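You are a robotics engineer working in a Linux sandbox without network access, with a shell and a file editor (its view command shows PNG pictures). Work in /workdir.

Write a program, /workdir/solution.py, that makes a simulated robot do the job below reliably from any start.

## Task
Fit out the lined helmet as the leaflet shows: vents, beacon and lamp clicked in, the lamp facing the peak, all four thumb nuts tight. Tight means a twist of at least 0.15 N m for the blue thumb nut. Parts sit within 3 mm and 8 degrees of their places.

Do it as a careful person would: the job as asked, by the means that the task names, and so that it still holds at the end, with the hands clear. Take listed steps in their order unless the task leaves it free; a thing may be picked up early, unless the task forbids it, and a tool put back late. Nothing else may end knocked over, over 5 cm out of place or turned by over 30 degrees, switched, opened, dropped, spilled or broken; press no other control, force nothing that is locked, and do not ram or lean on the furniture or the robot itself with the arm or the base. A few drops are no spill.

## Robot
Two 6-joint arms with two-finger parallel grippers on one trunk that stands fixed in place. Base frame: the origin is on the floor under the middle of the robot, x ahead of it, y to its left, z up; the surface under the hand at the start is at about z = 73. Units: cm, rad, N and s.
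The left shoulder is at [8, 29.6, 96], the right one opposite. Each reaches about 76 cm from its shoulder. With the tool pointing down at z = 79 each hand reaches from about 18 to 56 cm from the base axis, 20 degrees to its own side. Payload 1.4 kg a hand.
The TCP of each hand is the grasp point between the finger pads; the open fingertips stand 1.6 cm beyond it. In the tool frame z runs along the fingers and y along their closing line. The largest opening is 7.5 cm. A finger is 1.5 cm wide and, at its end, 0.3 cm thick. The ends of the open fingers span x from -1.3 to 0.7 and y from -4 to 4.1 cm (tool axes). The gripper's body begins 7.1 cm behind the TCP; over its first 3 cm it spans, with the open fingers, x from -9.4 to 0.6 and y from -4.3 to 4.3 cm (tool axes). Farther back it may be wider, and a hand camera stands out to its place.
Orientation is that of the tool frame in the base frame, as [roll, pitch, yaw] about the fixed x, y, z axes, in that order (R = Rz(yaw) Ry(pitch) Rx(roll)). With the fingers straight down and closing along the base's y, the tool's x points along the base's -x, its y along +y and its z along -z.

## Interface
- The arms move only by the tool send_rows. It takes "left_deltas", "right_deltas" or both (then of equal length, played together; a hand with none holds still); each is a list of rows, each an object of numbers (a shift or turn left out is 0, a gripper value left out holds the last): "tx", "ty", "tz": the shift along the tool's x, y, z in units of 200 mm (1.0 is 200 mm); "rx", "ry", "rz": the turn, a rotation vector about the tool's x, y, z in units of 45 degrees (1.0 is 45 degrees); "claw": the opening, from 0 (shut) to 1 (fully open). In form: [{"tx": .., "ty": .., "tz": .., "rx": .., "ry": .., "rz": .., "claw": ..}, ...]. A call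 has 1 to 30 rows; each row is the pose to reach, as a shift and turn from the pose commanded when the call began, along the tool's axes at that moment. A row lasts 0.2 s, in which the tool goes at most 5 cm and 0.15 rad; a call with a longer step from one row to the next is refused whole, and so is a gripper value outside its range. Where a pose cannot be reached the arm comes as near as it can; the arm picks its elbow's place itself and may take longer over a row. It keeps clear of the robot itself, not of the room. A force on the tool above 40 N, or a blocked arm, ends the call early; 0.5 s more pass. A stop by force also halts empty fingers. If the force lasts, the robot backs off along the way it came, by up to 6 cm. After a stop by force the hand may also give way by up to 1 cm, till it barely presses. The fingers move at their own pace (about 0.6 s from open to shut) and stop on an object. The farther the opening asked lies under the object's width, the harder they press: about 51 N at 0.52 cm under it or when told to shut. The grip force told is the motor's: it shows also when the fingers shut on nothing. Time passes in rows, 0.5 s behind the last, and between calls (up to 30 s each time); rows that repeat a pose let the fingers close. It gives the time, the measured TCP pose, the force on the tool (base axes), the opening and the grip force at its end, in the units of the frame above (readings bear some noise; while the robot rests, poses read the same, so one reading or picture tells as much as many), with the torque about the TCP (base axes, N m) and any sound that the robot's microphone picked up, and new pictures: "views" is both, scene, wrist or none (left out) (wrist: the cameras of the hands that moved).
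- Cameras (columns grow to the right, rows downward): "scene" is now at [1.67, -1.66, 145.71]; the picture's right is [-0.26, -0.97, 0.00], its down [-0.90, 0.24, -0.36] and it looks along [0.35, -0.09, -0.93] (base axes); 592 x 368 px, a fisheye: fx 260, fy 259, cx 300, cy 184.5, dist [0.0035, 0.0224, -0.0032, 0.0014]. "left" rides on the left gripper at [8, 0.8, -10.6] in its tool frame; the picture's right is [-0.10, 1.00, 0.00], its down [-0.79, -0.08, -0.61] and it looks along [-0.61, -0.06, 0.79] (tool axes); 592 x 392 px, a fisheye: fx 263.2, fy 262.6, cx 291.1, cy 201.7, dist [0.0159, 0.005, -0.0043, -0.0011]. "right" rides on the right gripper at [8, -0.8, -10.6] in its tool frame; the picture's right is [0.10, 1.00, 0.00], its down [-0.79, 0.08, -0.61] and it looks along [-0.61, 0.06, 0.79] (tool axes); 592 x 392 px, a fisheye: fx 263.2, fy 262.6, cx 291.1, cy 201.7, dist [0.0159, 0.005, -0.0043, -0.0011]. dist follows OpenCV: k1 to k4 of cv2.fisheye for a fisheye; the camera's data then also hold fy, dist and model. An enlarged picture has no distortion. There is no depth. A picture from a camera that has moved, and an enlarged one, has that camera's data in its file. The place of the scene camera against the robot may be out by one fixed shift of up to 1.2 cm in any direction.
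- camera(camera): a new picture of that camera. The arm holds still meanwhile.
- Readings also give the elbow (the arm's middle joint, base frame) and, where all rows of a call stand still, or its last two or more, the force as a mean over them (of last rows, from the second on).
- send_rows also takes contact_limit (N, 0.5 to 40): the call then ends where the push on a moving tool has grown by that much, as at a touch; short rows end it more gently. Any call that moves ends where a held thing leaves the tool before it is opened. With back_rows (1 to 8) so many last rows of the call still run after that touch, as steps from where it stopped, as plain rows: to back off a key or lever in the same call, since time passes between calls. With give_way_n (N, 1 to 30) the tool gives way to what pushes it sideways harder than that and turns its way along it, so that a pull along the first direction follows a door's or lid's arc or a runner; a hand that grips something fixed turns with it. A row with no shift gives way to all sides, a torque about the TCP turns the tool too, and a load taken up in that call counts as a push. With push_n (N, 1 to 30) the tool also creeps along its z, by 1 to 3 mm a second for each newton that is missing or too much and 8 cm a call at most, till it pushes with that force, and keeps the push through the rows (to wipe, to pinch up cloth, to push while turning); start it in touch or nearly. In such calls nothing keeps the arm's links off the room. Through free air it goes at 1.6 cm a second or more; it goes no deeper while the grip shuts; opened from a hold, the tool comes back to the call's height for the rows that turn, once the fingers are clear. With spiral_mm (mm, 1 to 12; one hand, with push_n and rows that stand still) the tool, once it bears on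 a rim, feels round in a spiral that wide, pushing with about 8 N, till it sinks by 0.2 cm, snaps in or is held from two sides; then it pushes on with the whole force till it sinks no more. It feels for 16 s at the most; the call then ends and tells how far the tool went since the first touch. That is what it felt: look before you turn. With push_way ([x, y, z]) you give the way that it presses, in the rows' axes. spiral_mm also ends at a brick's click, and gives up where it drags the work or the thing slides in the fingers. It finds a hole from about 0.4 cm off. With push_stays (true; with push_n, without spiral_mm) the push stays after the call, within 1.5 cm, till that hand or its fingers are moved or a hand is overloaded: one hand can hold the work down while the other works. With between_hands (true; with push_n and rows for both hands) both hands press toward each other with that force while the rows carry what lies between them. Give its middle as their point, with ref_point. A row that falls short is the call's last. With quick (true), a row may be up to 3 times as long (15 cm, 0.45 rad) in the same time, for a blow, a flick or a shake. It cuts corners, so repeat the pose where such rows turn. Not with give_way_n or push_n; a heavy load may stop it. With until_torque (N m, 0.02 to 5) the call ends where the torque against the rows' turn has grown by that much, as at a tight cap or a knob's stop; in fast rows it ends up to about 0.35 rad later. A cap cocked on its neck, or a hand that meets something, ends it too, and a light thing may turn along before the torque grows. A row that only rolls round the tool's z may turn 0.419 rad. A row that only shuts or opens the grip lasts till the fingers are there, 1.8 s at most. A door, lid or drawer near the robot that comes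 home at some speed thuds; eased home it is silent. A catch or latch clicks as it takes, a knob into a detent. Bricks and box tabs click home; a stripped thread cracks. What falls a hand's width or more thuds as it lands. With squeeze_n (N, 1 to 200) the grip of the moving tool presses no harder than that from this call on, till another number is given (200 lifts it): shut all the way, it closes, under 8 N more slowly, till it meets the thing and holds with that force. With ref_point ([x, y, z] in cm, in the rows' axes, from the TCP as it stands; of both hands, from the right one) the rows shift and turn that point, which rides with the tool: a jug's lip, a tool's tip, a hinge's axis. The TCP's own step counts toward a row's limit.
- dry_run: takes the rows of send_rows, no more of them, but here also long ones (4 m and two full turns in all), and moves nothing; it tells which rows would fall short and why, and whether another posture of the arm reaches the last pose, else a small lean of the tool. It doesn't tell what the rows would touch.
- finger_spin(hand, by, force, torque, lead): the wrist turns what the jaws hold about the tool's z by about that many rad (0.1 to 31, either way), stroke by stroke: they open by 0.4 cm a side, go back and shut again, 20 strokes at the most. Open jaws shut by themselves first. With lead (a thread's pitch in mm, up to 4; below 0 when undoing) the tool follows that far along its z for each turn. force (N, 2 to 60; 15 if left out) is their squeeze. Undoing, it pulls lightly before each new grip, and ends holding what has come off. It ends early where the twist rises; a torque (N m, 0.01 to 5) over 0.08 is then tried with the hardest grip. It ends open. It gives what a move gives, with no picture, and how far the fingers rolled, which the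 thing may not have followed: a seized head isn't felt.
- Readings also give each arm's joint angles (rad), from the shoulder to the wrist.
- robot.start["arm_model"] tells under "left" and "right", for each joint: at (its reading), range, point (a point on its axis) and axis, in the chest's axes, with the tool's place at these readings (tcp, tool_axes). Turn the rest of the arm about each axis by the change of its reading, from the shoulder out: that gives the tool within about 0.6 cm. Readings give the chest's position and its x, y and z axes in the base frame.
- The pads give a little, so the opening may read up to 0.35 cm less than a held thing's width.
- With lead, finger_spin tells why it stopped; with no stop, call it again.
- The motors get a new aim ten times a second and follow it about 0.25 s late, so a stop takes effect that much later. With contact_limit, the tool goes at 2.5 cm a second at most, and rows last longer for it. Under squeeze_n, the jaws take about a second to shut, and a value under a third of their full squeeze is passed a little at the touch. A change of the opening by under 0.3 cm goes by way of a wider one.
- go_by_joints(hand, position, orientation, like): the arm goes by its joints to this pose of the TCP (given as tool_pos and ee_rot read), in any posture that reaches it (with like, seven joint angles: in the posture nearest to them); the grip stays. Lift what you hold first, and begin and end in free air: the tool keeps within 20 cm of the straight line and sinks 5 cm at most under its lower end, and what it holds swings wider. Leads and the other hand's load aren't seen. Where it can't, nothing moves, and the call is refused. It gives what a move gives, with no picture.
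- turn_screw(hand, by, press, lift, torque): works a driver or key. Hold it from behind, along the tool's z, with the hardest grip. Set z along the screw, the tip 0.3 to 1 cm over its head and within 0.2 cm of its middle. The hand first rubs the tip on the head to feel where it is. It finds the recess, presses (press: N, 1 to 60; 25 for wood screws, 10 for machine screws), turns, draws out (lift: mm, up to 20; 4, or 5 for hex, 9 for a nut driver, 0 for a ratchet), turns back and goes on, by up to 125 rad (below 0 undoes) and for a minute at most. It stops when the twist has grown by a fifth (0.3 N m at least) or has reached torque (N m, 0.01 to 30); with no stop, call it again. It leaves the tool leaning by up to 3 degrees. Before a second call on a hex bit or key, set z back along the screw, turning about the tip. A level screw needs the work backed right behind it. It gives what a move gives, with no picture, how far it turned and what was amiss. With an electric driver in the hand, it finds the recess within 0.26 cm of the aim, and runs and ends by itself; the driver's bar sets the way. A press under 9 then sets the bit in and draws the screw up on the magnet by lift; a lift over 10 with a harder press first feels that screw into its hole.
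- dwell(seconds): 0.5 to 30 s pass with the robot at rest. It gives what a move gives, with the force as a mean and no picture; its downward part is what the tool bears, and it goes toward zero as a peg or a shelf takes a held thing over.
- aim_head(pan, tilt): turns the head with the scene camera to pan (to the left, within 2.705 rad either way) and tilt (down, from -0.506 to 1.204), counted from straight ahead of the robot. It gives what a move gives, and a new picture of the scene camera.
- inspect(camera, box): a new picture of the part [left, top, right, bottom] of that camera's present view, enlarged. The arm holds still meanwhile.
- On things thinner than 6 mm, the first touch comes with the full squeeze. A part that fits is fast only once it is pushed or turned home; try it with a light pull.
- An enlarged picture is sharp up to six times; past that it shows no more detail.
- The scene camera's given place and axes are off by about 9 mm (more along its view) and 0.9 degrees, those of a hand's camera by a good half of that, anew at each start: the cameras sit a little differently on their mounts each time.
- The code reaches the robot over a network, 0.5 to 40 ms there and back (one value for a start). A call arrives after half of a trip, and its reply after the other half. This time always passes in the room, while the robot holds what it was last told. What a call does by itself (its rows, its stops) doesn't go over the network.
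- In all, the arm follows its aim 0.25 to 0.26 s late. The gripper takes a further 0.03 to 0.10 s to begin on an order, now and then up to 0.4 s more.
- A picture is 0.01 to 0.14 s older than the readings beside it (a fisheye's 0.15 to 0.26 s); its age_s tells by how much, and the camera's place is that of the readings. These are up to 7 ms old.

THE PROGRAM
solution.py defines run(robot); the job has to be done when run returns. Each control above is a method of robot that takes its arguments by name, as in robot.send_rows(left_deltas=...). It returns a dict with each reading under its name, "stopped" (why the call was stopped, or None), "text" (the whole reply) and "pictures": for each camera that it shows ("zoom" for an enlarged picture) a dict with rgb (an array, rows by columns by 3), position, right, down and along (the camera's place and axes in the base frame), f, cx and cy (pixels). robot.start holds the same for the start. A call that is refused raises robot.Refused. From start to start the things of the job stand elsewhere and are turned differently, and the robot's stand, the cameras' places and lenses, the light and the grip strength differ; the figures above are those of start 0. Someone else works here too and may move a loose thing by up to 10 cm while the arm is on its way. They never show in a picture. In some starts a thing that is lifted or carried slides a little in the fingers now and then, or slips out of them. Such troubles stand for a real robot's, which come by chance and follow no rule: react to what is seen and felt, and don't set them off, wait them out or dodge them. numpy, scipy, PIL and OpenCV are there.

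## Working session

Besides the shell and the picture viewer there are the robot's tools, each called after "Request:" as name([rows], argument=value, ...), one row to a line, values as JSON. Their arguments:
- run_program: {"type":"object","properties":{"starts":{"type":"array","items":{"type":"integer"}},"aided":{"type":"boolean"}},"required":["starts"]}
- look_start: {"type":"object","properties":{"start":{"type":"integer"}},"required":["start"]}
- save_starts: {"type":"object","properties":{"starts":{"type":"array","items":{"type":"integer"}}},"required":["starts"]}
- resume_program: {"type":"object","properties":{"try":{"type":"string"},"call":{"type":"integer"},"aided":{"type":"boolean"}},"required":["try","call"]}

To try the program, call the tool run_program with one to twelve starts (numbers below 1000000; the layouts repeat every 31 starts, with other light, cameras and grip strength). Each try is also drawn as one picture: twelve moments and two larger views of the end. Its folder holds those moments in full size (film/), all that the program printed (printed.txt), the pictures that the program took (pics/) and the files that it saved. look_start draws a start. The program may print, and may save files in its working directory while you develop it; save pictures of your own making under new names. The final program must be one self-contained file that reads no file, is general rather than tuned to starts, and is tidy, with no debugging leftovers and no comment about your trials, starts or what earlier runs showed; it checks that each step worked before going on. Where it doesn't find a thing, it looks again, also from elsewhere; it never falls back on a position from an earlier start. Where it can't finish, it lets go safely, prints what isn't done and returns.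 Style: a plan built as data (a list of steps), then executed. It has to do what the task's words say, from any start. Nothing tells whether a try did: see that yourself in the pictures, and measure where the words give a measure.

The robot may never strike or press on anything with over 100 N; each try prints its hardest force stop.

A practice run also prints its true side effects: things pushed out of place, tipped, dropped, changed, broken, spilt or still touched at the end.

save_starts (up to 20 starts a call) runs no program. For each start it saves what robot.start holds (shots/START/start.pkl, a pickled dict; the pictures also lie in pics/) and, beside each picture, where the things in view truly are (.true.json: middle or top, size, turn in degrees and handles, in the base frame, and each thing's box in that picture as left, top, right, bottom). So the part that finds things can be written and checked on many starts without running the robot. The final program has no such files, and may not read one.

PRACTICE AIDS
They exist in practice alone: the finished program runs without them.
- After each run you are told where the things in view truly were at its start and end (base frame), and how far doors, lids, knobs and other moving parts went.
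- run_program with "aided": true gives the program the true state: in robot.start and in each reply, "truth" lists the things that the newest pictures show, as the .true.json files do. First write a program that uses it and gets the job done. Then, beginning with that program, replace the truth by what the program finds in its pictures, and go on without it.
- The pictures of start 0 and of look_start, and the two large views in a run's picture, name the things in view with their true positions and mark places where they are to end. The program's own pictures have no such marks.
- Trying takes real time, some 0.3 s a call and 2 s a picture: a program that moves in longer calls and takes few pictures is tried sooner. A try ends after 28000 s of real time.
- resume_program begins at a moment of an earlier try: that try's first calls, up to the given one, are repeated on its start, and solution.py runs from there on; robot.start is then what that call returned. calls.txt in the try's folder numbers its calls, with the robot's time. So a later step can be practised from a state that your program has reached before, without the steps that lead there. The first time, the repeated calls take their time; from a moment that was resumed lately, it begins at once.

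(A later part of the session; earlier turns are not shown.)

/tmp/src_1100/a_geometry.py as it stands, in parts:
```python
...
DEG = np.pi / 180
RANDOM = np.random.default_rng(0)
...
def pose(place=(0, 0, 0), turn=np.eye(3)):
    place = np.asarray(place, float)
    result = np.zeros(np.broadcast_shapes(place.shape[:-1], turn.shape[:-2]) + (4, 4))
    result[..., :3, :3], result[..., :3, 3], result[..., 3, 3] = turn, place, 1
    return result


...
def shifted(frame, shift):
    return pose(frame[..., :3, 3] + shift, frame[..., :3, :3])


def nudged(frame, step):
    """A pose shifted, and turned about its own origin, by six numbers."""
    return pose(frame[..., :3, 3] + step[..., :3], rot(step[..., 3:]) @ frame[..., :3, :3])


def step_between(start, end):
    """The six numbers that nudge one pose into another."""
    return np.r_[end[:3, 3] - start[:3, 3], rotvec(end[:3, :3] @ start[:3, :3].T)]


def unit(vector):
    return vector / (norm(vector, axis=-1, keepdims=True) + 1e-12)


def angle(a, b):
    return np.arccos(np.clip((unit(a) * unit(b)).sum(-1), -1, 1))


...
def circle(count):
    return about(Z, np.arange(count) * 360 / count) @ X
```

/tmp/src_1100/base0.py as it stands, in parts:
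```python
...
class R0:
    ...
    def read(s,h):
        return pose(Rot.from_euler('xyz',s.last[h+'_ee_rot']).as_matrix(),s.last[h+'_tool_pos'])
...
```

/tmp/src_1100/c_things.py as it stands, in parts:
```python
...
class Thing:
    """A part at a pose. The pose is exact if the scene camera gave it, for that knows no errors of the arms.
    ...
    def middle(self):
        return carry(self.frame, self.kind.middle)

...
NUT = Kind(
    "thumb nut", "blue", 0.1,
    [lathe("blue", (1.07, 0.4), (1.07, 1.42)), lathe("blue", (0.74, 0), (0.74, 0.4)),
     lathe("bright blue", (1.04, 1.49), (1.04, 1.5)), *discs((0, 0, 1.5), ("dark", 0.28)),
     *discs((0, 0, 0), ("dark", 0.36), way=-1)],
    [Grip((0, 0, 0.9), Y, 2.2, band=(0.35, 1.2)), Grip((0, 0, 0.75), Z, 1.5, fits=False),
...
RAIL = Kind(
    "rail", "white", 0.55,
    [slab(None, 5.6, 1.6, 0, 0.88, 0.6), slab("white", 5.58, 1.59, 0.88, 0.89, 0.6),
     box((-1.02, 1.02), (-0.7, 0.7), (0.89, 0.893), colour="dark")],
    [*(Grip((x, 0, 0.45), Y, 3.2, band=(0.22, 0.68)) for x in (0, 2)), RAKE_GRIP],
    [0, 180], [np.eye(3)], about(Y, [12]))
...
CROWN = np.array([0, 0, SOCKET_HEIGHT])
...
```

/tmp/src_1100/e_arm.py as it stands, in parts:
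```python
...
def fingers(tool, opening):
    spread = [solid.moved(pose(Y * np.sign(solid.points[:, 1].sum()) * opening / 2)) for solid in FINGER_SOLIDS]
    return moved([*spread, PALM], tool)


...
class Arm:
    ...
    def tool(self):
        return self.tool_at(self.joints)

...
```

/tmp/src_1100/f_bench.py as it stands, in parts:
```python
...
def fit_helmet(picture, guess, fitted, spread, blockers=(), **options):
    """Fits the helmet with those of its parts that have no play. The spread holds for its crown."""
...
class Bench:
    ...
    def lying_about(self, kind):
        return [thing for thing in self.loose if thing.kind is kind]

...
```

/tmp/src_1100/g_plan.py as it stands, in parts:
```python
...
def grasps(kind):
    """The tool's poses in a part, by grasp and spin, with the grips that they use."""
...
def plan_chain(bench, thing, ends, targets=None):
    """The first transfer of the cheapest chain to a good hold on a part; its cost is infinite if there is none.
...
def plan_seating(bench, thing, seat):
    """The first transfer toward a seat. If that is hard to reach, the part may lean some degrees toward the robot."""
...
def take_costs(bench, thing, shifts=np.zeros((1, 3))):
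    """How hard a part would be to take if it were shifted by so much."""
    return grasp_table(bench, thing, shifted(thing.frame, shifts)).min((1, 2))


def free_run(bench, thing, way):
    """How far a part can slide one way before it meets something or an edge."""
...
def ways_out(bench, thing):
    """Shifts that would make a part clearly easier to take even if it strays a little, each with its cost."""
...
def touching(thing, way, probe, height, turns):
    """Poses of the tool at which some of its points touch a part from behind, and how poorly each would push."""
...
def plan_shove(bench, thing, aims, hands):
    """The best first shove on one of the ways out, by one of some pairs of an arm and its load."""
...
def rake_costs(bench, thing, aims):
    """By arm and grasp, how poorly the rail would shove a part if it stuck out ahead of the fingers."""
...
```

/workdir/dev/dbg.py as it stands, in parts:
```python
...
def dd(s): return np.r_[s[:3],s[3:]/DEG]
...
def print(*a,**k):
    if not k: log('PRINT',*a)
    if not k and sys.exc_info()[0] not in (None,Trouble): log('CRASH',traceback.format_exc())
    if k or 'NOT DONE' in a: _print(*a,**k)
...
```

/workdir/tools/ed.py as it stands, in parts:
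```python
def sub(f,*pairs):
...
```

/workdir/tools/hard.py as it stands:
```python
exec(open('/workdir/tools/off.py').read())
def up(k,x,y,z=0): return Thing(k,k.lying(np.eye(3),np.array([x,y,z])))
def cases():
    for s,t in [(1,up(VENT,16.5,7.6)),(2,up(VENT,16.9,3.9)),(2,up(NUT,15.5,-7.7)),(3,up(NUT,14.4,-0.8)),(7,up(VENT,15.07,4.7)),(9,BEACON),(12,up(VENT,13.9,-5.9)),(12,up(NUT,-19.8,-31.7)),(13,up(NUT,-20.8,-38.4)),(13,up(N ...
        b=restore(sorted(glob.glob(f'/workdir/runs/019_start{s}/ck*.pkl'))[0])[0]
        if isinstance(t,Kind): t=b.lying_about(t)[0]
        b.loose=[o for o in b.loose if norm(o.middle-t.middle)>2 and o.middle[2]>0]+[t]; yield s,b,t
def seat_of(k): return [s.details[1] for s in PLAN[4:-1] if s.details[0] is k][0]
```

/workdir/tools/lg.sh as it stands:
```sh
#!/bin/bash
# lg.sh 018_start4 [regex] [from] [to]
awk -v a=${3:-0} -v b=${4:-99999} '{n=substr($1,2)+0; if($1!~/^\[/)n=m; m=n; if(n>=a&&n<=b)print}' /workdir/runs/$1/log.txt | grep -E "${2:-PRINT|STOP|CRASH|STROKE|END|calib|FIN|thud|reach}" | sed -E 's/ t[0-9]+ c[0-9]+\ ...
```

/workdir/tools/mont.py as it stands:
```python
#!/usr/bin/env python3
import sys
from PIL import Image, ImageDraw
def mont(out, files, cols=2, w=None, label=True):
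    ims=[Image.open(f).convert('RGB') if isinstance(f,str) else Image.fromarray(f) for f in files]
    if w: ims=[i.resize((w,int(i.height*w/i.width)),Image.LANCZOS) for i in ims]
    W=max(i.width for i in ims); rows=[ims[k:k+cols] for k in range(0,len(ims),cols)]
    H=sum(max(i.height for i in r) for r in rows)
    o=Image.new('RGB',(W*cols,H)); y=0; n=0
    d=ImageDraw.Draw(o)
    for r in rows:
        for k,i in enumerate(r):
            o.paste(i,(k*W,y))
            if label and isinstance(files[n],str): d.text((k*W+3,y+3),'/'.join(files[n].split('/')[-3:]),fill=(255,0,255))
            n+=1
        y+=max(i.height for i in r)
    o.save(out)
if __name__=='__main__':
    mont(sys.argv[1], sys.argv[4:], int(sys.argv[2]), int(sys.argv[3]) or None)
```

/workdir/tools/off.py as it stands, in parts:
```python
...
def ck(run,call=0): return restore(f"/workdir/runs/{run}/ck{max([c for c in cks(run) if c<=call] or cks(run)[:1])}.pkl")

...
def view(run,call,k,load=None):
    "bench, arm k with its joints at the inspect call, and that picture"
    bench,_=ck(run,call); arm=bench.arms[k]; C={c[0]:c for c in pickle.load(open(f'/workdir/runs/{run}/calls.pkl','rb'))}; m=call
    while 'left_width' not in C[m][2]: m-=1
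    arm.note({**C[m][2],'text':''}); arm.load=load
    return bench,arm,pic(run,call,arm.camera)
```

```bash
cd /workdir && python3 - <<'E'
import sys; sys.path.insert(0,'tools')
from ed import sub
sub('g',(("def ways_out(bench, thing):","def touching("),'''def ways_out(bench, thing):
    """Shifts that would make a part clearly easier to take even if it strays a little, each with its cost."""
    enough, found = take_costs(bench, thing)[0] - 1, []
    for way in circle(12):
        run = free_run(bench, thing, way)
        lengths = np.array([0, *(min(run, length) for length in (1, 2, 3.2, 4.8, 7, 10, 14, 20) if run > 0.75 * length)])
        costs = take_costs(bench, thing, np.outer(lengths, way)) + lengths / 8
        choices = [(np.minimum(take_costs(bench, thing, length * way + 0.35 * circle(3)), 7).mean() + length / 8, length)
                   for cost, length in sorted(zip(costs, lengths))[:2] if cost < enough]
        found += [(cost, length * way) for cost, length in sorted(choices)[:1] if cost < enough]
    return sorted(found, key=lambda aim: aim[0])


'''))
E
sed -n '/^def ways_out/,/^def touching/p' src/g_plan.py | tail -5
cat > /tmp/a.py <<'E'
exec(open('/workdir/tools/hard.py').read())
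def cs():
    yield from cases()
    b,_=ck('025_start168',183); yield 168,b,min(b.lying_about(NUT),key=lambda t:t.middle[1])
for n,(s,b,t) in enumerate(cs()):
    if n%2!=int(sys.argv[1]): continue
    o=[]; t0=time.time(); m=t.middle; hands=[(a,None) for a in b.arms]
    if take_costs(b,t)<3.5: continue
    else:
        sh=ways_out(b,t); c=plan_shove(b,t,sh,hands).cost; o.append(f'bare {c:.1f}')
        if c>2:
            e=rake_costs(b,t,sh); tr=plan_chain(b,b.lying_about(RAIL)[0],e); o.append(f'RAKE {e[e<99]} chain {tr.cost:.1f} {tr.is_last}')
            a,g=divmod(e.argmin(),len(e)//2)
            if e.min()<c-1: hands=[(b.arms[a],Thing(RAIL,inv(grasps(RAIL)[0][g,0])))]
        for i in range(10):
            v=plan_shove(b,t,sh,hands)
            if v.cost>99: break
            o.append(f'{v.arm.name[0]}{v.way[:2]*v.length}c{v.cost:.1f}t{angle(v.tool[:3,2],-Z)/DEG:.0f}'); t.frame=shifted(t.frame,v.way*v.length)
            sh=[(c,s_) for c,s_ in ways_out(b,t) if unit(s_)@v.way>-.6]
    print(s,t.kind.name,m[:2],*o,f'take {take_costs(b,t)[0]:.1f} all {plan_seating(b,t,seat_of(t.kind)).cost:.1f}',f'{time.time()-t0:.0f}s',flush=True)
E
export OMP_NUM_THREADS=1; (timeout 560 python3 /tmp/a.py 0 > /tmp/o0 2>&1 &) ; timeout 560 python3 /tmp/a.py 1 > /tmp/o1 2>&1; sleep 20; cat /tmp/o0 /tmp/o1 | cut -c1-300
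```

```text
        found += [(cost, length * way) for cost, length in sorted(choices)[:1] if cost < enough]
    return sorted(found, key=lambda aim: aim[0])


def touching(thing, way, probe, height, turns):
13 thumb nut [-20.8 -38.4] bare 1.0 r[-0. -3.]c1.0t48 r[-0. -3.]c0.9t48 r[-0. -3.]c1.0t48 take 1.5 all 4.2 25s
14 vent [16.3  9.1] bare inf RAKE [1.32 2.36] chain 8.8 False l[0. 5.]c1.3t61 l[0. 5.]c0.0t62 l[0. 5.]c0.0t62 l[0. 5.]c0.0t62 l[0. 5.]c0.0t62 take 1.4 all 7.8 12s
168 thumb nut [-20.86 -49.67] bare 3.6 RAKE [4.21 4.68 5.21] chain 11.8 False r[-0.  -0.9]c3.6t49 r[-0. -3.]c1.7t48 r[-0. -3.]c1.6t48 take 0.5 all 3.1 39s
2 vent [16.9  3.9] bare 4.6 RAKE [1.13 0.61 0.95 1.36] chain 4.8 True l[0. 5.]c0.6t62 take 0.6 all 4.5 14s
3 thumb nut [14.4 -0.8] bare 6.4 RAKE [1.99 1.89 1.27 1.96] chain 4.1 True r[0. 5.]c1.4t45 r[2.4  4.16]c3.6t61 take 0.8 all 4.1 27s
9 beacon [20.68 33.48] bare 1.8 l[0. 3.]c1.8t50 l[0. 1.]c1.6t50 l[-3.  0.]c2.1t68 take 0.8 all 2.6 13s
13 thumb nut [-20.3  -6.6] bare 3.5 RAKE [2.93 3.9  2.55 3.16] chain 10.1 False l[0. 3.]c3.5t36 l[0. 3.]c0.9t35 l[0. 3.]c1.9t34 l[0.  0.9]c4.3t33 r[0.  0.9]c5.5t45 r[0. 3.]c3.4t49 r[0. 3.]c2.5t37 r[0. 3.]c2.6t38 take 1.8 all 2.7 64s
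```

```bash
cd /workdir && W=200 tools/lg.sh 025_start169 . 322 356 | cut -c1-200; echo; W=200 tools/lg.sh 025_start155 . 600 645 | grep -v still | cut -c1-200
```

```text
[322] refit [-.04 -.16 .05 -.04 .1 -.01] sup .96 n169 o89
[324] refit [-.04 .14 .12 .04 -.04 .03] sup .91 n156 o90
[325] inch [.12 .12 .11] got [.17 .02 .04]
[326] refit [-.21 .03 .09 -0. -.03 .05] sup .92 n155 o91
[327] grip [0] {'squeeze': 12} 2.48
[328] grip [0] {} 2.42
[331] refit [-0. 0. -0. 0. -0. -0.] sup .86 n141 o92
[331] refit [.03 .01 -.07 .25 -.34 -.24] sup .98 n141 o93
[334] refit [0. -0. 0. 0. -0. -0.] sup .93 n141 o94
[334] refit [-0. -0. 0. .02 -.3 -.07] sup .93 n141 o95
[336] helmet [-.01 .16 .03 -.24 -.02 .29] sup .92 n203 o96
[336] offset [-.06 .22 -1.3] F [-.7 -.4 -.1]
[337] inch [.01 .25 0.] got [-.3 .2 -.58]
[338] helmet [-.08 .04 -.08 -.18 .01 -0.] sup .90 n210 o97
[338] offset [.16 .07 -.84] F [-4.2 -2.1 -.5]
[339] inch [.04 .02 .29] got [.14 .12 .23]
[340] helmet [.08 -.02 .06 -.2 -.04 -.02] sup .90 n213 o98
[340] offset [.1 -.08 -.93] F [2.7 .6 .2]
[341] inch [.12 -.07 0.] got [.12 -.09 .05]
[342] helmet [-.01 -.02 .01 -.21 -.03 -.04] sup .91 n209 o99
[342] offset [-.02 -.01 -1.03] F [9.7 3.7 .8]
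[343] inch [-.07 -.03 -.6] got [-.02 -.05 -.35]
[344] helmet [.01 -.03 -.05 -.24 -.04 -.07] sup .89 n211 o100
[344] offset [.02 0. -.74] F [-7.5 -4.4 -1.4]
[346] helmet [.02 -.11 -.02 -.25 -.03 -.16] sup .88 n215 o101
[346] offset [.02 .01 -.54] F [-8. -3.3 .9]
[348] STOP stopped in row 6 (right hand): the arm was blocked; the commanded pose is now the measured one
[348] TEXT ['heard: snap']
[348] BEAR [.02 .01 -.54] got [.01 0. -.53 -0. 0. -0.] pitch 39 True
[350] grip [2.9] {} 2.83
[351] grip [4.4] {} 4.44
[353] STEP click in the near front vent
[353] PLAN vent [-2.86 23.21 2.51] tilt 90 yaw 89 left w2.6 cost 5.4 pitch 20->20 REST vent [-15. 25. 2.5] tilt 90 yaw -90
[353] PLAN vent [15.03 34.53 .96] tilt 0 yaw 3 left w2.6 cost 4.6 pitch 50->50 REST vent [-15. -2.5 2.16] tilt 0 yaw 30

[606] helmet [-.15 -.02 -.05 -.11 0. -.74] sup .93 n541 o188
[606] refit [-0. -.01 -.11 .49 -.45 -.18] sup .77 n91 o189
[606] measure nut [0. -4.2 15.77] tilt 1 tw 8 7 9 7 7 4 11 4 2 6 4 9 6 7 7 10
[622] helmet [-.05 -.12 .05 -.17 -.12 .27] sup .92 n572 o190
[622] refit [-0. -0. -.05 .71 -.42 .06] sup .75 n90 o191
[622] measure nut [0. -4.19 15.72] tilt 1 tw 9 9 9 3 9 7 11 9
[632] helmet [.02 -.09 -.04 -0. .01 .29] sup .36 n672 o192
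[632] END tw 17 34
[632] PRINT screw the rail's front nut tight: the helmet is not made out from the hand
[637] helmet [-.28 .08 -0. -.01 .02 -2.2] sup .95 n644 o193
[641] locate peak [-2.26 -27.7 2.81] tilt 1 yaw -89 sup .86 n166 o194
[641] STROKE left 75.0 pitch 10
[645] helmet [.08 -.04 -.01 -.25 -.14 -.19] sup .94 n550 o195
[645] refit [.01 0. -.03 .61 .08 -.18] sup .77 n98 o196
[645] measure nut [.01 -4.19 15.69] tilt 1 tw 
```

```bash
cd /workdir && W=200 tools/lg.sh 025_start156 . 305 385 | cut -c1-160; echo; W=200 tools/lg.sh 025_start167 . 1080 1125 | grep -v still | cut -c1-160
```

```text
[305] STEP click in the beacon
[305] PLAN beacon [-4.55 31.68 3.64] tilt 0 yaw 7 left w2.8 cost .6 pitch 25->25 seat beacon [-0. 9.4 15.14] tilt 0 yaw 0
[308] locate beacon [-4.31 32.34 2.92] tilt 0 yaw 13 sup .58 n81 o108
[308] PLAN beacon [-5.14 32.25 3.73] tilt 0 yaw 7 left w2.8 cost .6 pitch 25->25 seat beacon [-0. 9.4 15.14] tilt 0 yaw -75
[311] locate beacon [-3.55 32.25 2.65] tilt 41 yaw 175 sup .69 n104 o109
[311] PLAN beacon [-3.6 32.1 2.8] tilt 42 yaw 11 left w2.8 cost 2.4 pitch -8->-50 seat beacon [0. 9.4 15.14] tilt 0 yaw 90
[311] vantage [-.14 .16 2.31 27.97 -7.94 32.88]
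[314] locate beacon [-3.51 32.36 2.64] tilt 42 yaw 172 sup .67 n95 o110
[319] refit [-.04 -.09 -.04 .02 -.01 .21] sup .58 n115 o111
[321] refit [-.03 -.09 .09 0. -.3 .45] sup .58 n116 o112
[323] refit [-.08 -.04 -.02 .02 .03 .06] sup .52 n119 o113
[325] refit [.06 -.07 -.31 .19 .58 .18] sup .54 n113 o114
[326] inch [.21 -.08 -.38] got [.36 -.21 -.49]
[327] refit [.1 -.12 -.03 .01 .04 -.01] sup .52 n121 o115
[329] refit [.22 -.14 -.28 .03 .69 .21] sup .58 n112 o116
[330] grip [0] {'squeeze': 12} 2.7
[331] grip [0] {} 2.63
[334] refit [0. -0. 0. -0. -0. -0.] sup .28 n104 o117
[334] refit [-.15 -.05 -.1 -.02 4.1 -.03] sup .61 n111 o118
[334] refit [.43 -.01 -.86 1.85 9.37 .11] sup .64 n137 o119
[334] refit [.08 -.02 -.5 -1.54 -.81 .76] sup .70 n107 o120
[334] refit [.42 -.01 -.86 1.27 8.97 .3] sup .67 n123 o121
[337] refit [-0. 0. -0. 0. 0. 0.] sup .67 n72 o122
[337] refit [-0. 0. -.02 .21 -1.08 .22] sup .66 n72 o123
[337] refit [.27 0. -.12 .88 12.33 .04] sup .82 n72 o124
[337] refit [.14 .03 -.33 -.34 -6.07 -.75] sup .85 n73 o125
[337] refit [.28 -.03 -.04 4.18 24.83 2.97] sup .80 n68 o126
[337] refit [-.12 .02 -.3 -1.75 -33.22 -.46] sup .82 n71 o127
[339] helmet [.34 .27 -.05 -.5 .11 .21] sup .93 n588 o128
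[339] offset [.29 .11 -1.12] F [-4.7 .1 1.7]
[340] inch [.34 .1 0.] got [.29 .16 -.28]
[341] helmet [-.1 -.17 .01 -.5 .06 -.03] sup .93 n583 o129
[341] offset [-.1 -.21 -.79] F [-4.4 -.1 -1.]
[342] inch [.05 -.01 .34] got [.05 -.07 .18]
[343] helmet [-.01 -.06 .03 -.54 .04 -.07] sup .93 n585 o130
[343] offset [-.15 -.2 -.95] F [3. -.1 -.9]
[344] inch [-.13 -.21 0.] got [-.23 -.05 -.3]
[345] helmet [-.03 .09 -.02 -.52 .17 .38] sup .92 n585 o131
[345] offset [-.01 -.07 -.71] F [-2.7 .2 .9]
[346] inch [.07 -.01 .42] got [-.06 -.13 .3]
[347] helmet [-.08 -.13 .07 -.52 .05 -.23] sup .93 n586 o132
[347] offset [.01 -.07 -.92] F [-1.7 .3 -.6]
[348] inch [-.07 .02 -.49] got [-0. .01 -.35]
[349] helmet [-0. .01 -0. -.44 .3 .22] sup .92 n588 o133
[349] offset [-.03 -.07 -.63] F [-12.9 .1 .6]
[351] helmet [-.03 -.1 -.13 -.46 .06 -.23] sup .93 n582 o134
[351] offset [-.02 -.07 -.52] F [5.2 1.5 3.1]
[355] BEAR [-.02 -.07 -.52] got [-.06 .03 -.27 -.79 -.42 -.04] pitch -53 False
[357] grip [3.1] {} 3.02
[358] grip [4.6] {} 4.64
[361] helmet [.11 .11 .11 -.49 .04 .05] sup .94 n602 o135
[361] refit [.02 .16 -.01 -.78 -.29 -.48] sup .89 n46 o136
[361] measure beacon [.03 9.55 14.63] tilt 1 tw 
[361] REPRESS
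[364] helmet [-.22 .05 -.01 -.31 -.04 .07] sup .87 n494 o137
[364] refit [-.13 .11 -.06 -3.26 2.59 .43] sup .94 n36 o138
[364] measure beacon [-.17 9.46 14.59] tilt 4 tw 
[366] refit [.09 .05 .02 -.02 .1 -.1] sup .78 n66 o139
[368] refit [-.03 .16 -.01 -.02 .01 .08] sup .58 n69 o140
[370] refit [-.06 .26 .02 -.64 1.04 .87] sup .57 n69 o141
[371] grip [0] {'squeeze': 12} 2.74
[372] grip [0] {} 2.66
[373] TEXT ['heard: snap']
[374] BEAR [.17 -.06 -.35] got [-.05 -.1 -.21 -.06 -.33 -.01] pitch 25 True
[376] grip [3.1] {} 3.06
[377] grip [4.7] {} 4.68
[379] STEP lay the rail on its studs
[379] PLAN rail [-9.25 -48.36 .45] tilt 0 yaw -10 right w3.2 cost 5.7 pitch 40->40 seat rail [0. -0. 15.25] tilt 0 yaw 90
[383] locate rail [-9.17 -48.15 .61] tilt 1 yaw 170 sup .89 n95 o142
[383] learn right [-9.25 -48.36 .45] err [.08 .21 .16] after [.04 .13 .12] rms .063
[385] refit [.02 .13 .15 -.1 .06 .08] sup .86 n92 o143

[1080] helmet [.21 -.19 .07 .08 -.01 -.81] sup .95 n500 o297
[1080] refit [-.01 -0. .01 -.28 -.28 .07] sup .95 n70 o298
[1080] measure nut [-3.81 -9.01 14.21] tilt 0 tw 7 8 24 31 39
[1080] END tw 
[1080] STEP click in the lamp, facing the peak
[1080] PLAN lamp [-17.05 25.07 3.1] tilt 0 yaw -69 right w3.85 cost 2.1 pitch -0->0 seat lamp [0. -.2 16.88] tilt 0 yaw -90
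[1080] vantage [1.89 -1.15 1.29 12.71 6.66 4.46]
[1083] locate lamp [-17.1 25.1 3.33] tilt 1 yaw -69 sup .83 n145 o299
[1083] learn right [-17.05 25.07 3.1] err [-.05 .04 .24] after [-.04 .02 .19] rms .058
[1087] refit [0. 0. 0. 0. 0. 0.] sup .00 n0 o300
[1089] refit [0. 0. 0. 0. 0. 0.] sup .00 n21 o301
[1091] refit [0. 0. 0. 0. 0. 0.] sup .00 n21 o302
[1092] PRINT click in the lamp, facing the peak: the lamp is not where it was
[1097] helmet [-.13 .09 -0. -0. .02 .2] sup .95 n774 o303
[1101] locate lamp [-16.99 25.07 3.39] tilt 1 yaw -77 sup .83 n88 o304
[1101] PLAN lamp [-16.92 25.13 3.1] tilt 1 yaw -77 left w3.85 cost 4.0 pitch -9->-10 REST lamp [-12.5 15. 3.09] tilt 0 yaw -30
[1101] vantage [.18 .38 1.28 1.93 6.1 -.72]
[1104] locate lamp [-17.08 25.07 3.36] tilt 2 yaw -77 sup .92 n78 o305
[1104] learn left [-16.92 25.13 3.1] err [-.15 -.06 .27] after [-.13 -.05 .21] rms .082
[1108] refit [0. 0. 0. 0. 0. 0.] sup .00 n0 o306
[1110] refit [0. 0. 0. 0. 0. 0.] sup .00 n0 o307
[1111] grip [0] {'squeeze': 12} 3.86
[1112] grip [0] {} 3.82
[1115] refit [-0. -0. -0. 0. 0. -0.] sup .63 n66 o308
[1115] refit [-.02 -.02 -.13 .8 -2.06 -.32] sup .72 n66 o309
[1115] refit [-.11 -.11 .09 2.41 10.93 2.94] sup .76 n73 o310
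[1115] refit [-.42 -.09 -.36 3.96 -54.04 1.68] sup .68 n73 o311
[1115] refit [.01 -.03 -.21 1.76 -4.61 -.22] sup .75 n75 o312
[1115] refit [.01 -.09 -.03 2.29 18.6 3.76] sup .76 n73 o313
[1121] grip [4.3] {} 4.31
[1122] grip [5.9] {} 5.91
[1124] PLAN lamp [-12.5 15. 3.09] tilt 0 yaw -30 right w3.85 cost 1.0 pitch 5->5 seat lamp [0. -.2 16.88] tilt 0 yaw -90
```

```bash
cd /workdir && python3 tools/mont.py /tmp/m.jpg 4 300 runs/025_start167/o{299,300,301,302,306,307}.jpg runs/025_start155/o192.jpg runs/025_start156/o{108,109,110,113,119}.jpg
```

```text
(no output)
```

View /tmp/m.jpg

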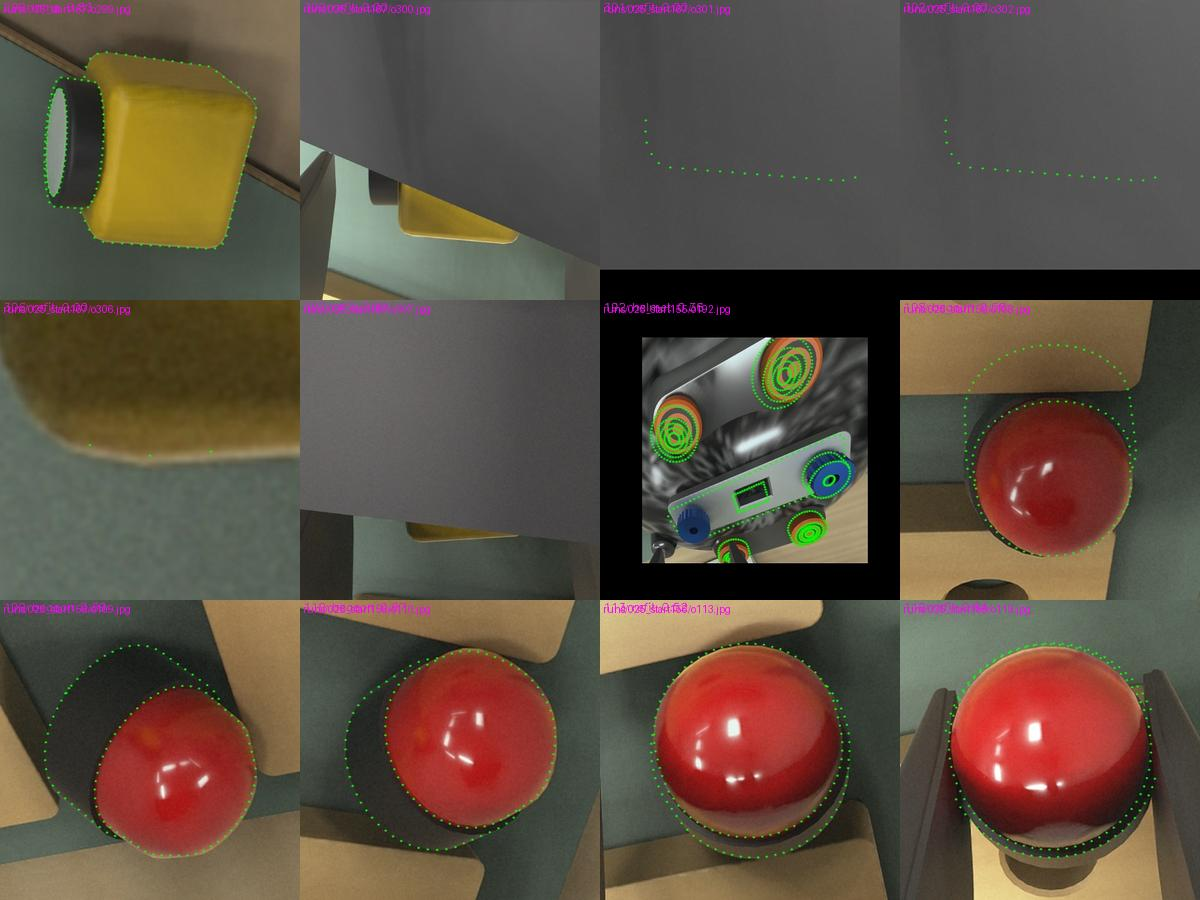

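```bash
cd /workdir && cat tools/off.py; cat > /tmp/b.py <<'E'
exec(open('/workdir/tools/off.py').read())
b,arm,p=view('025_start155',632,0)
print(dd(step_between(pose(CROWN),b.helmet@pose(CROWN))))
best=[]
for k in range(60):
    g=nudged(b.helmet@pose(CROWN),RANDOM.normal(0,(.3,.3,.3,.01,.01,.04)))@pose(-CROWN)
    f=fit_helmet(p,g,b.fitted,(1,1,1,.05,.05,.1),fingers(arm.tool,arm.opening))
    best.append((round(f.support,2),dd(step_between(pose(CROWN),f.frame@pose(CROWN)))))
for x in sorted(best,key=lambda x:-x[0])[:4]: print(x)
print(sum(x[0]>.8 for x in best))
E
OMP_NUM_THREADS=1 python3 /tmp/b.py 2>&1 | cut -c1-200; W=200 tools/lg.sh 025_start155 . 640 665 | grep -v still | cut -c1-160
```

```text
import sys,glob,pickle,time; sys.path.insert(0,'/workdir/tools')
exec(compile(''.join(open(f).read() for f in sorted(glob.glob('/workdir/src/[a-z]_*.py'))),'/workdir/solution.py','exec'))
from mont import mont
np.set_printoptions(suppress=True,precision=2,linewidth=200,legacy='1.25')
class Fake: start=pickle.load(open('/workdir/shots/0/start.pkl','rb'))
def restore(path,robot=None):
    K={k.name:k for k in (VENT,BEACON,NUT,LAMP,RAIL,PEAK)}
    class U(pickle.Unpickler):
        def persistent_load(s,n): return robot if n=='robot' else globals()[n[6:]] if n.startswith('class ') else K[n]
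    return U(open(path,'rb')).load()[0]
def pit(T): return round(np.arctan2(-T[2,0],-T[2,2])/DEG)
import json,re
def pic(run,call,frame=np.eye(4)):
    C=[int(l.split()[0]) for l in open(f'/workdir/runs/{run}/calls.txt') if l.strip().endswith('inspect')]
    F=sorted(glob.glob(f'/workdir/runs/{run}/pics/*_zoom.png'),key=lambda f:int(f.split('/')[-1].split('_')[0])); assert len(C)==len(F),(len(C),len(F))
    f=F[C.index(call)]; d=json.load(open(f[:-3]+'json')); d['rgb']=cv2.imread(f)[...,::-1]; return Picture(d,frame)
def cks(run): return sorted(int(re.findall(r'ck(\d+)',f)[0]) for f in glob.glob(f'/workdir/runs/{run}/ck*.pkl'))
def ck(run,call=0): return restore(f"/workdir/runs/{run}/ck{max([c for c in cks(run) if c<=call] or cks(run)[:1])}.pkl")

Arm.pops=[]; Arm.shunned=[]; Bench.misses=0
def view(run,call,k,load=None):
    "bench, arm k with its joints at the inspect call, and that picture"
    bench,_=ck(run,call); arm=bench.arms[k]; C={c[0]:c for c in pickle.load(open(f'/workdir/runs/{run}/calls.pkl','rb'))}; m=call
    while 'left_width' not in C[m][2]: m-=1
    arm.note({**C[m][2],'text':''}); arm.load=load
    return bench,arm,pic(run,call,arm.camera)
Traceback (most recent call last):
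  File "/tmp/b.py", line 3, in <module>
    print(dd(step_between(pose(CROWN),b.helmet@pose(CROWN))))
          ^^
NameError: name 'dd' is not defined. Did you mean: 'id'?
[641] locate peak [-2.26 -27.7 2.81] tilt 1 yaw -89 sup .86 n166 o194
[641] STROKE left 75.0 pitch 10
[645] helmet [.08 -.04 -.01 -.25 -.14 -.19] sup .94 n550 o195
[645] refit [.01 0. -.03 .61 .08 -.18] sup .77 n98 o196
[645] measure nut [.01 -4.19 15.69] tilt 1 tw 
[654] helmet [.03 .03 -0. -.2 -.19 -.25] sup .96 n540 o197
[654] refit [.01 -0. -0. .76 -.31 -.17] sup .75 n97 o198
[654] measure nut [.01 -4.19 15.7] tilt 1 tw 51
[654] END tw 
[654] STEP lay the peak on its studs
[654] PLAN peak [-2.23 -27.72 2.74] tilt 1 yaw -89 left w1.45 cost 1.6 pitch 26->25 seat peak [0. -12.7 14.47] tilt 0 yaw -90
[657] locate peak [-2.25 -27.84 2.56] tilt 0 yaw -89 sup .79 n205 o199
[657] learn left [-2.23 -27.72 2.74] err [-.02 -.12 -.18] after [-.01 -.12 -.14] rms .081
[659] refit [-.01 -.11 .04 -.34 -.09 -.09] sup .73 n216 o200
[661] refit [.05 -.04 .05 -.39 -.13 .08] sup .72 n226 o201
[662] inch [-.16 -.3 -.11] got [-.18 -.69 -.1]
[663] refit [-.05 .1 -.04 -.31 -.07 .02] sup .71 n234 o202
[664] inch [-.02 .44 -.1] got [.03 .26 -.23]
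[665] refit [.14 .01 .04 -.35 -.13 -.03] sup .72 n231 o203
```

```bash
cd /workdir && echo "def dd(s): return np.r_[s[:3],s[3:]/DEG]" >> tools/off.py; OMP_NUM_THREADS=1 python3 /tmp/b.py 2>&1 | cut -c1-200; for d in runs/025_*; do echo -n "${d: -3}: "; grep -B1 "END tw" $d/log.txt | grep -v "^--" | sed 's/.*tw//' | tr '\n' '|' ; echo; done
```

```text
[ 0.17  0.39  0.    0.    0.   -0.38]
(0.88, array([-0.1 ,  0.32,  0.04, -0.04,  0.05, -2.65]))
(0.88, array([-0.1 ,  0.32,  0.04, -0.05,  0.05, -2.65]))
(0.88, array([-0.1 ,  0.32,  0.04, -0.06,  0.05, -2.65]))
(0.88, array([-0.1 ,  0.32,  0.04, -0.06,  0.05, -2.65]))
10
155:  37| |[632 t985 c86]  helmet [ 0.02 -0.09 -0.04 -0.    0.01  0.29] sup 0.36 n672 o192| 17 34| 51| | 5 9 5 15 25 35| | 11 8 13 8 22 35| |
156:  23 31 41| | 5 7 2 5 11 24 51| | 6 2 5 6 5 8 30 24 36| | 16 6 9 25 33 61| |
157:  35| | 6 13 31 30 36| | 23 24 37| | 9 7 15 26 32 49| |
158:  24 23 27 29 36| | 23 29 41| | 29 29 36| | 2 6 -2 9 6 7 35| |
160:  20 26 44| | 19 28 38| | 3 12 15 38| | 29 36| |
162:  18 41| | 9 8 7 26 37| | 7 6 9 10 8 7 25 41| | 6 12 21 43| |
164:  13 3 6 6 6 11 21 24 28 37| | 6 9 6 4 5 10 19 22 33 34| | 22 36| | 46| |
165:  23 27 44| | 30 44| | 5 6 12 4 20 13 51| | 7 8 15 30 46| |
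167:  20 42| | 5 16 16 23 25 33 35| | 8 7 9 16 29 43| | 7 8 24 31 39| |
168:  20 24 35| | 27 34| | 6 9 9 6 26 32 39| |
169:  4 7 25 23 21 30 29 60| | 4 9 14 39| | 35| | 36| |
170:  22 34| | 36| | 4 12 23 31 39| | 32 46| |
```

```bash
cd /workdir && for s in 157 158 169 170; do echo == $s; grep -E "measure thumb|STROKE" runs/025_start$s/log.txt | sed -E 's/^\[[^]]*\] //; s/measure thumb nut \[ *[-0-9.]+ +[-0-9.]+ +([0-9.]+) *\] tilt [0-9]+/\1/' | awk '/STROKE/{print; next}{n=split($0,a," "); s=a[1]":"; for(i=(n>14?n-11:3);i<=n;i++) s=s" "a[i]; printf "%s | ", s} /STROKE/{print ""}' | cut -c1-330; echo; done
```

```text
== 157
16.16: | STROKE right 75.0 pitch 25
16.2: | 16.1: 9 9 5 5 1 10 4 | 15.97: 8 4 9 8 6 9 10 | 15.86: 7 7 3 7 8 5 4 | 15.78: 6 3 6 16 8 9 3 8 6 10 9 8 | 15.73: 8 5 5 6 7 10 10 7 16 | 15.72: 35 | 16.22: | STROKE right 105.0 pitch 20
16.19: | 16.08: 4 4 13 6 11 | 15.96: 10 10 5 3 1 | 15.84: 4 8 2 5 7 | 15.78: 7 12 7 6 4 6 6 5 4 8 0 2 | 15.72: 6 7 5 8 9 6 2 5 | 15.72: 6 13 31 30 36 | 14.59: | STROKE right 120.0 pitch 20
14.7: | 14.6: 11 10 0 12 | 14.49: 7 6 5 2 | 14.38: 11 4 9 12 | 14.27: 6 4 0 12 7 7 3 10 -3 4 6 1 | 14.22: 6 9 9 8 2 12 2 8 | 14.2: 23 24 37 | 14.62: | STROKE right 105.0 pitch 15
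14.68: | 14.57: 5 6 9 7 5 | 14.46: 1 4 4 6 6 | 14.34: 7 -1 3 10 7 | 14.26: 7 8 9 8 4 4 3 7 5 4 10 5 | 14.21: 9 4 6 4 7 9 3 5 | 14.22: 9 7 15 26 32 49 | 

== 158
16.1: | STROKE left 120.0 pitch 20
16.2: | 16.1: 6 6 0 9 | 15.99: 9 9 7 9 | 15.88: 8 8 8 7 | 15.77: 7 2 8 6 6 8 6 10 6 4 2 5 | 15.73: 9 10 15 3 13 13 5 9 3 | 15.71: 24 23 27 29 36 | 16.2: | STROKE right 90.0 pitch 20
16.19: | 16.07: 4 2 7 0 1 0 | 15.94: 9 12 1 3 9 3 | 15.82: 3 -6 0 6 4 6 | 15.77: 4 -2 5 9 1 7 12 7 7 | 15.71: 5 4 5 10 1 6 5 6 6 | 15.72: 23 29 41 | 14.61: | STROKE right 90.0 pitch 20
14.68: | 14.57: 8 3 3 10 6 8 | 14.44: 2 8 3 4 6 8 | 14.32: 8 4 9 5 3 10 | 14.26: 8 9 8 6 5 4 4 2 9 | 14.2: 8 6 8 4 9 6 6 8 3 | 14.16: 29 29 36 | 14.71: | STROKE right 90.0 pitch 15
14.69: | 14.57: 5 1 6 -5 4 6 | 14.45: 7 1 8 4 9 5 | 14.34: 5 6 3 10 9 3 | 14.25: 0 4 3 6 4 4 10 3 6 9 2 5 | 14.23: 2 6 -2 9 6 7 35 | 

== 169
16.14: | STROKE right 60.0 pitch 35
16.15: | 16.04: 6 8 9 4 7 12 8 2 4 | 15.92: 11 7 11 7 4 5 10 4 9 | 15.81: 4 2 5 5 12 3 4 3 1 | 15.75: 2 13 7 -2 3 10 4 6 | 15.7: 2 9 5 2 2 9 5 5 | 15.69: 4 7 25 23 21 30 29 60 | 16.13: | STROKE right 75.0 pitch 30
16.18: | 16.05: 4 9 6 6 6 5 10 | 15.93: 9 3 7 10 7 11 4 | 15.81: 6 9 5 4 10 10 6 | 15.75: 6 6 4 6 3 10 12 9 8 4 3 1 | 15.74: 3 4 7 -1 7 4 7 4 4 | 15.71: 4 9 14 39 | 14.64: | STROKE right 60.0 pitch 30
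14.66: | 14.56: 4 4 1 5 6 6 4 9 6 | 14.43: 6 2 5 4 7 10 6 6 12 | 14.31: 2 6 2 10 10 7 8 9 7 | 14.24: 7 12 9 4 11 8 9 11 9 11 | 14.19: 4 -2 7 8 7 15 6 12 | 14.19: 35 | 14.65: | STROKE right 75.0 pitch 25
14.7: | 14.59: 10 5 10 4 5 6 9 | 14.47: 6 10 4 10 6 -1 8 | 14.35: 10 7 8 10 4 10 12 | 14.26: 8 5 11 13 8 7 4 5 7 11 11 8 | 14.21: 11 6 11 11 7 3 8 8 10 | 14.23: 36 | 

== 170
16.19: | STROKE left 120.0 pitch 10
16.21: | 16.1: 5 3 8 5 | 15.99: 5 7 5 3 | 15.89: 7 6 4 9 | 15.78: 8 5 6 8 6 3 4 4 12 8 4 2 | 15.73: 4 3 8 5 2 9 7 7 | 15.73: 22 34 | 16.17: | STROKE left 120.0 pitch 20
16.22: | 16.11: 5 3 3 6 | 16.01: 4 6 1 2 | 15.9: 3 4 5 6 | 15.78: 6 6 2 4 4 6 6 10 10 3 7 5 | 15.73: 3 5 8 3 7 11 7 6 | 15.72: 36 | 14.63: | STROKE right 105.0 pitch 15
14.67: | 14.55: 4 -1 4 5 10 | 14.44: 6 1 3 4 -1 | 14.32: 6 6 3 4 -2 | 14.24: 10 9 9 4 9 6 7 5 3 6 5 0 | 14.21: 8 6 4 3 5 1 6 11 | 14.22: 4 12 23 31 39 | 14.64: | STROKE left 120.0 pitch 15
14.7: | 14.6: 7 1 2 3 | 14.5: 10 4 2 4 | 14.39: 4 2 7 4 | 14.28: 6 4 9 5 8 7 6 11 9 -2 3 9 | 14.22: 4 13 5 6 5 4 7 14 | 14.22: 32 46 | 
```

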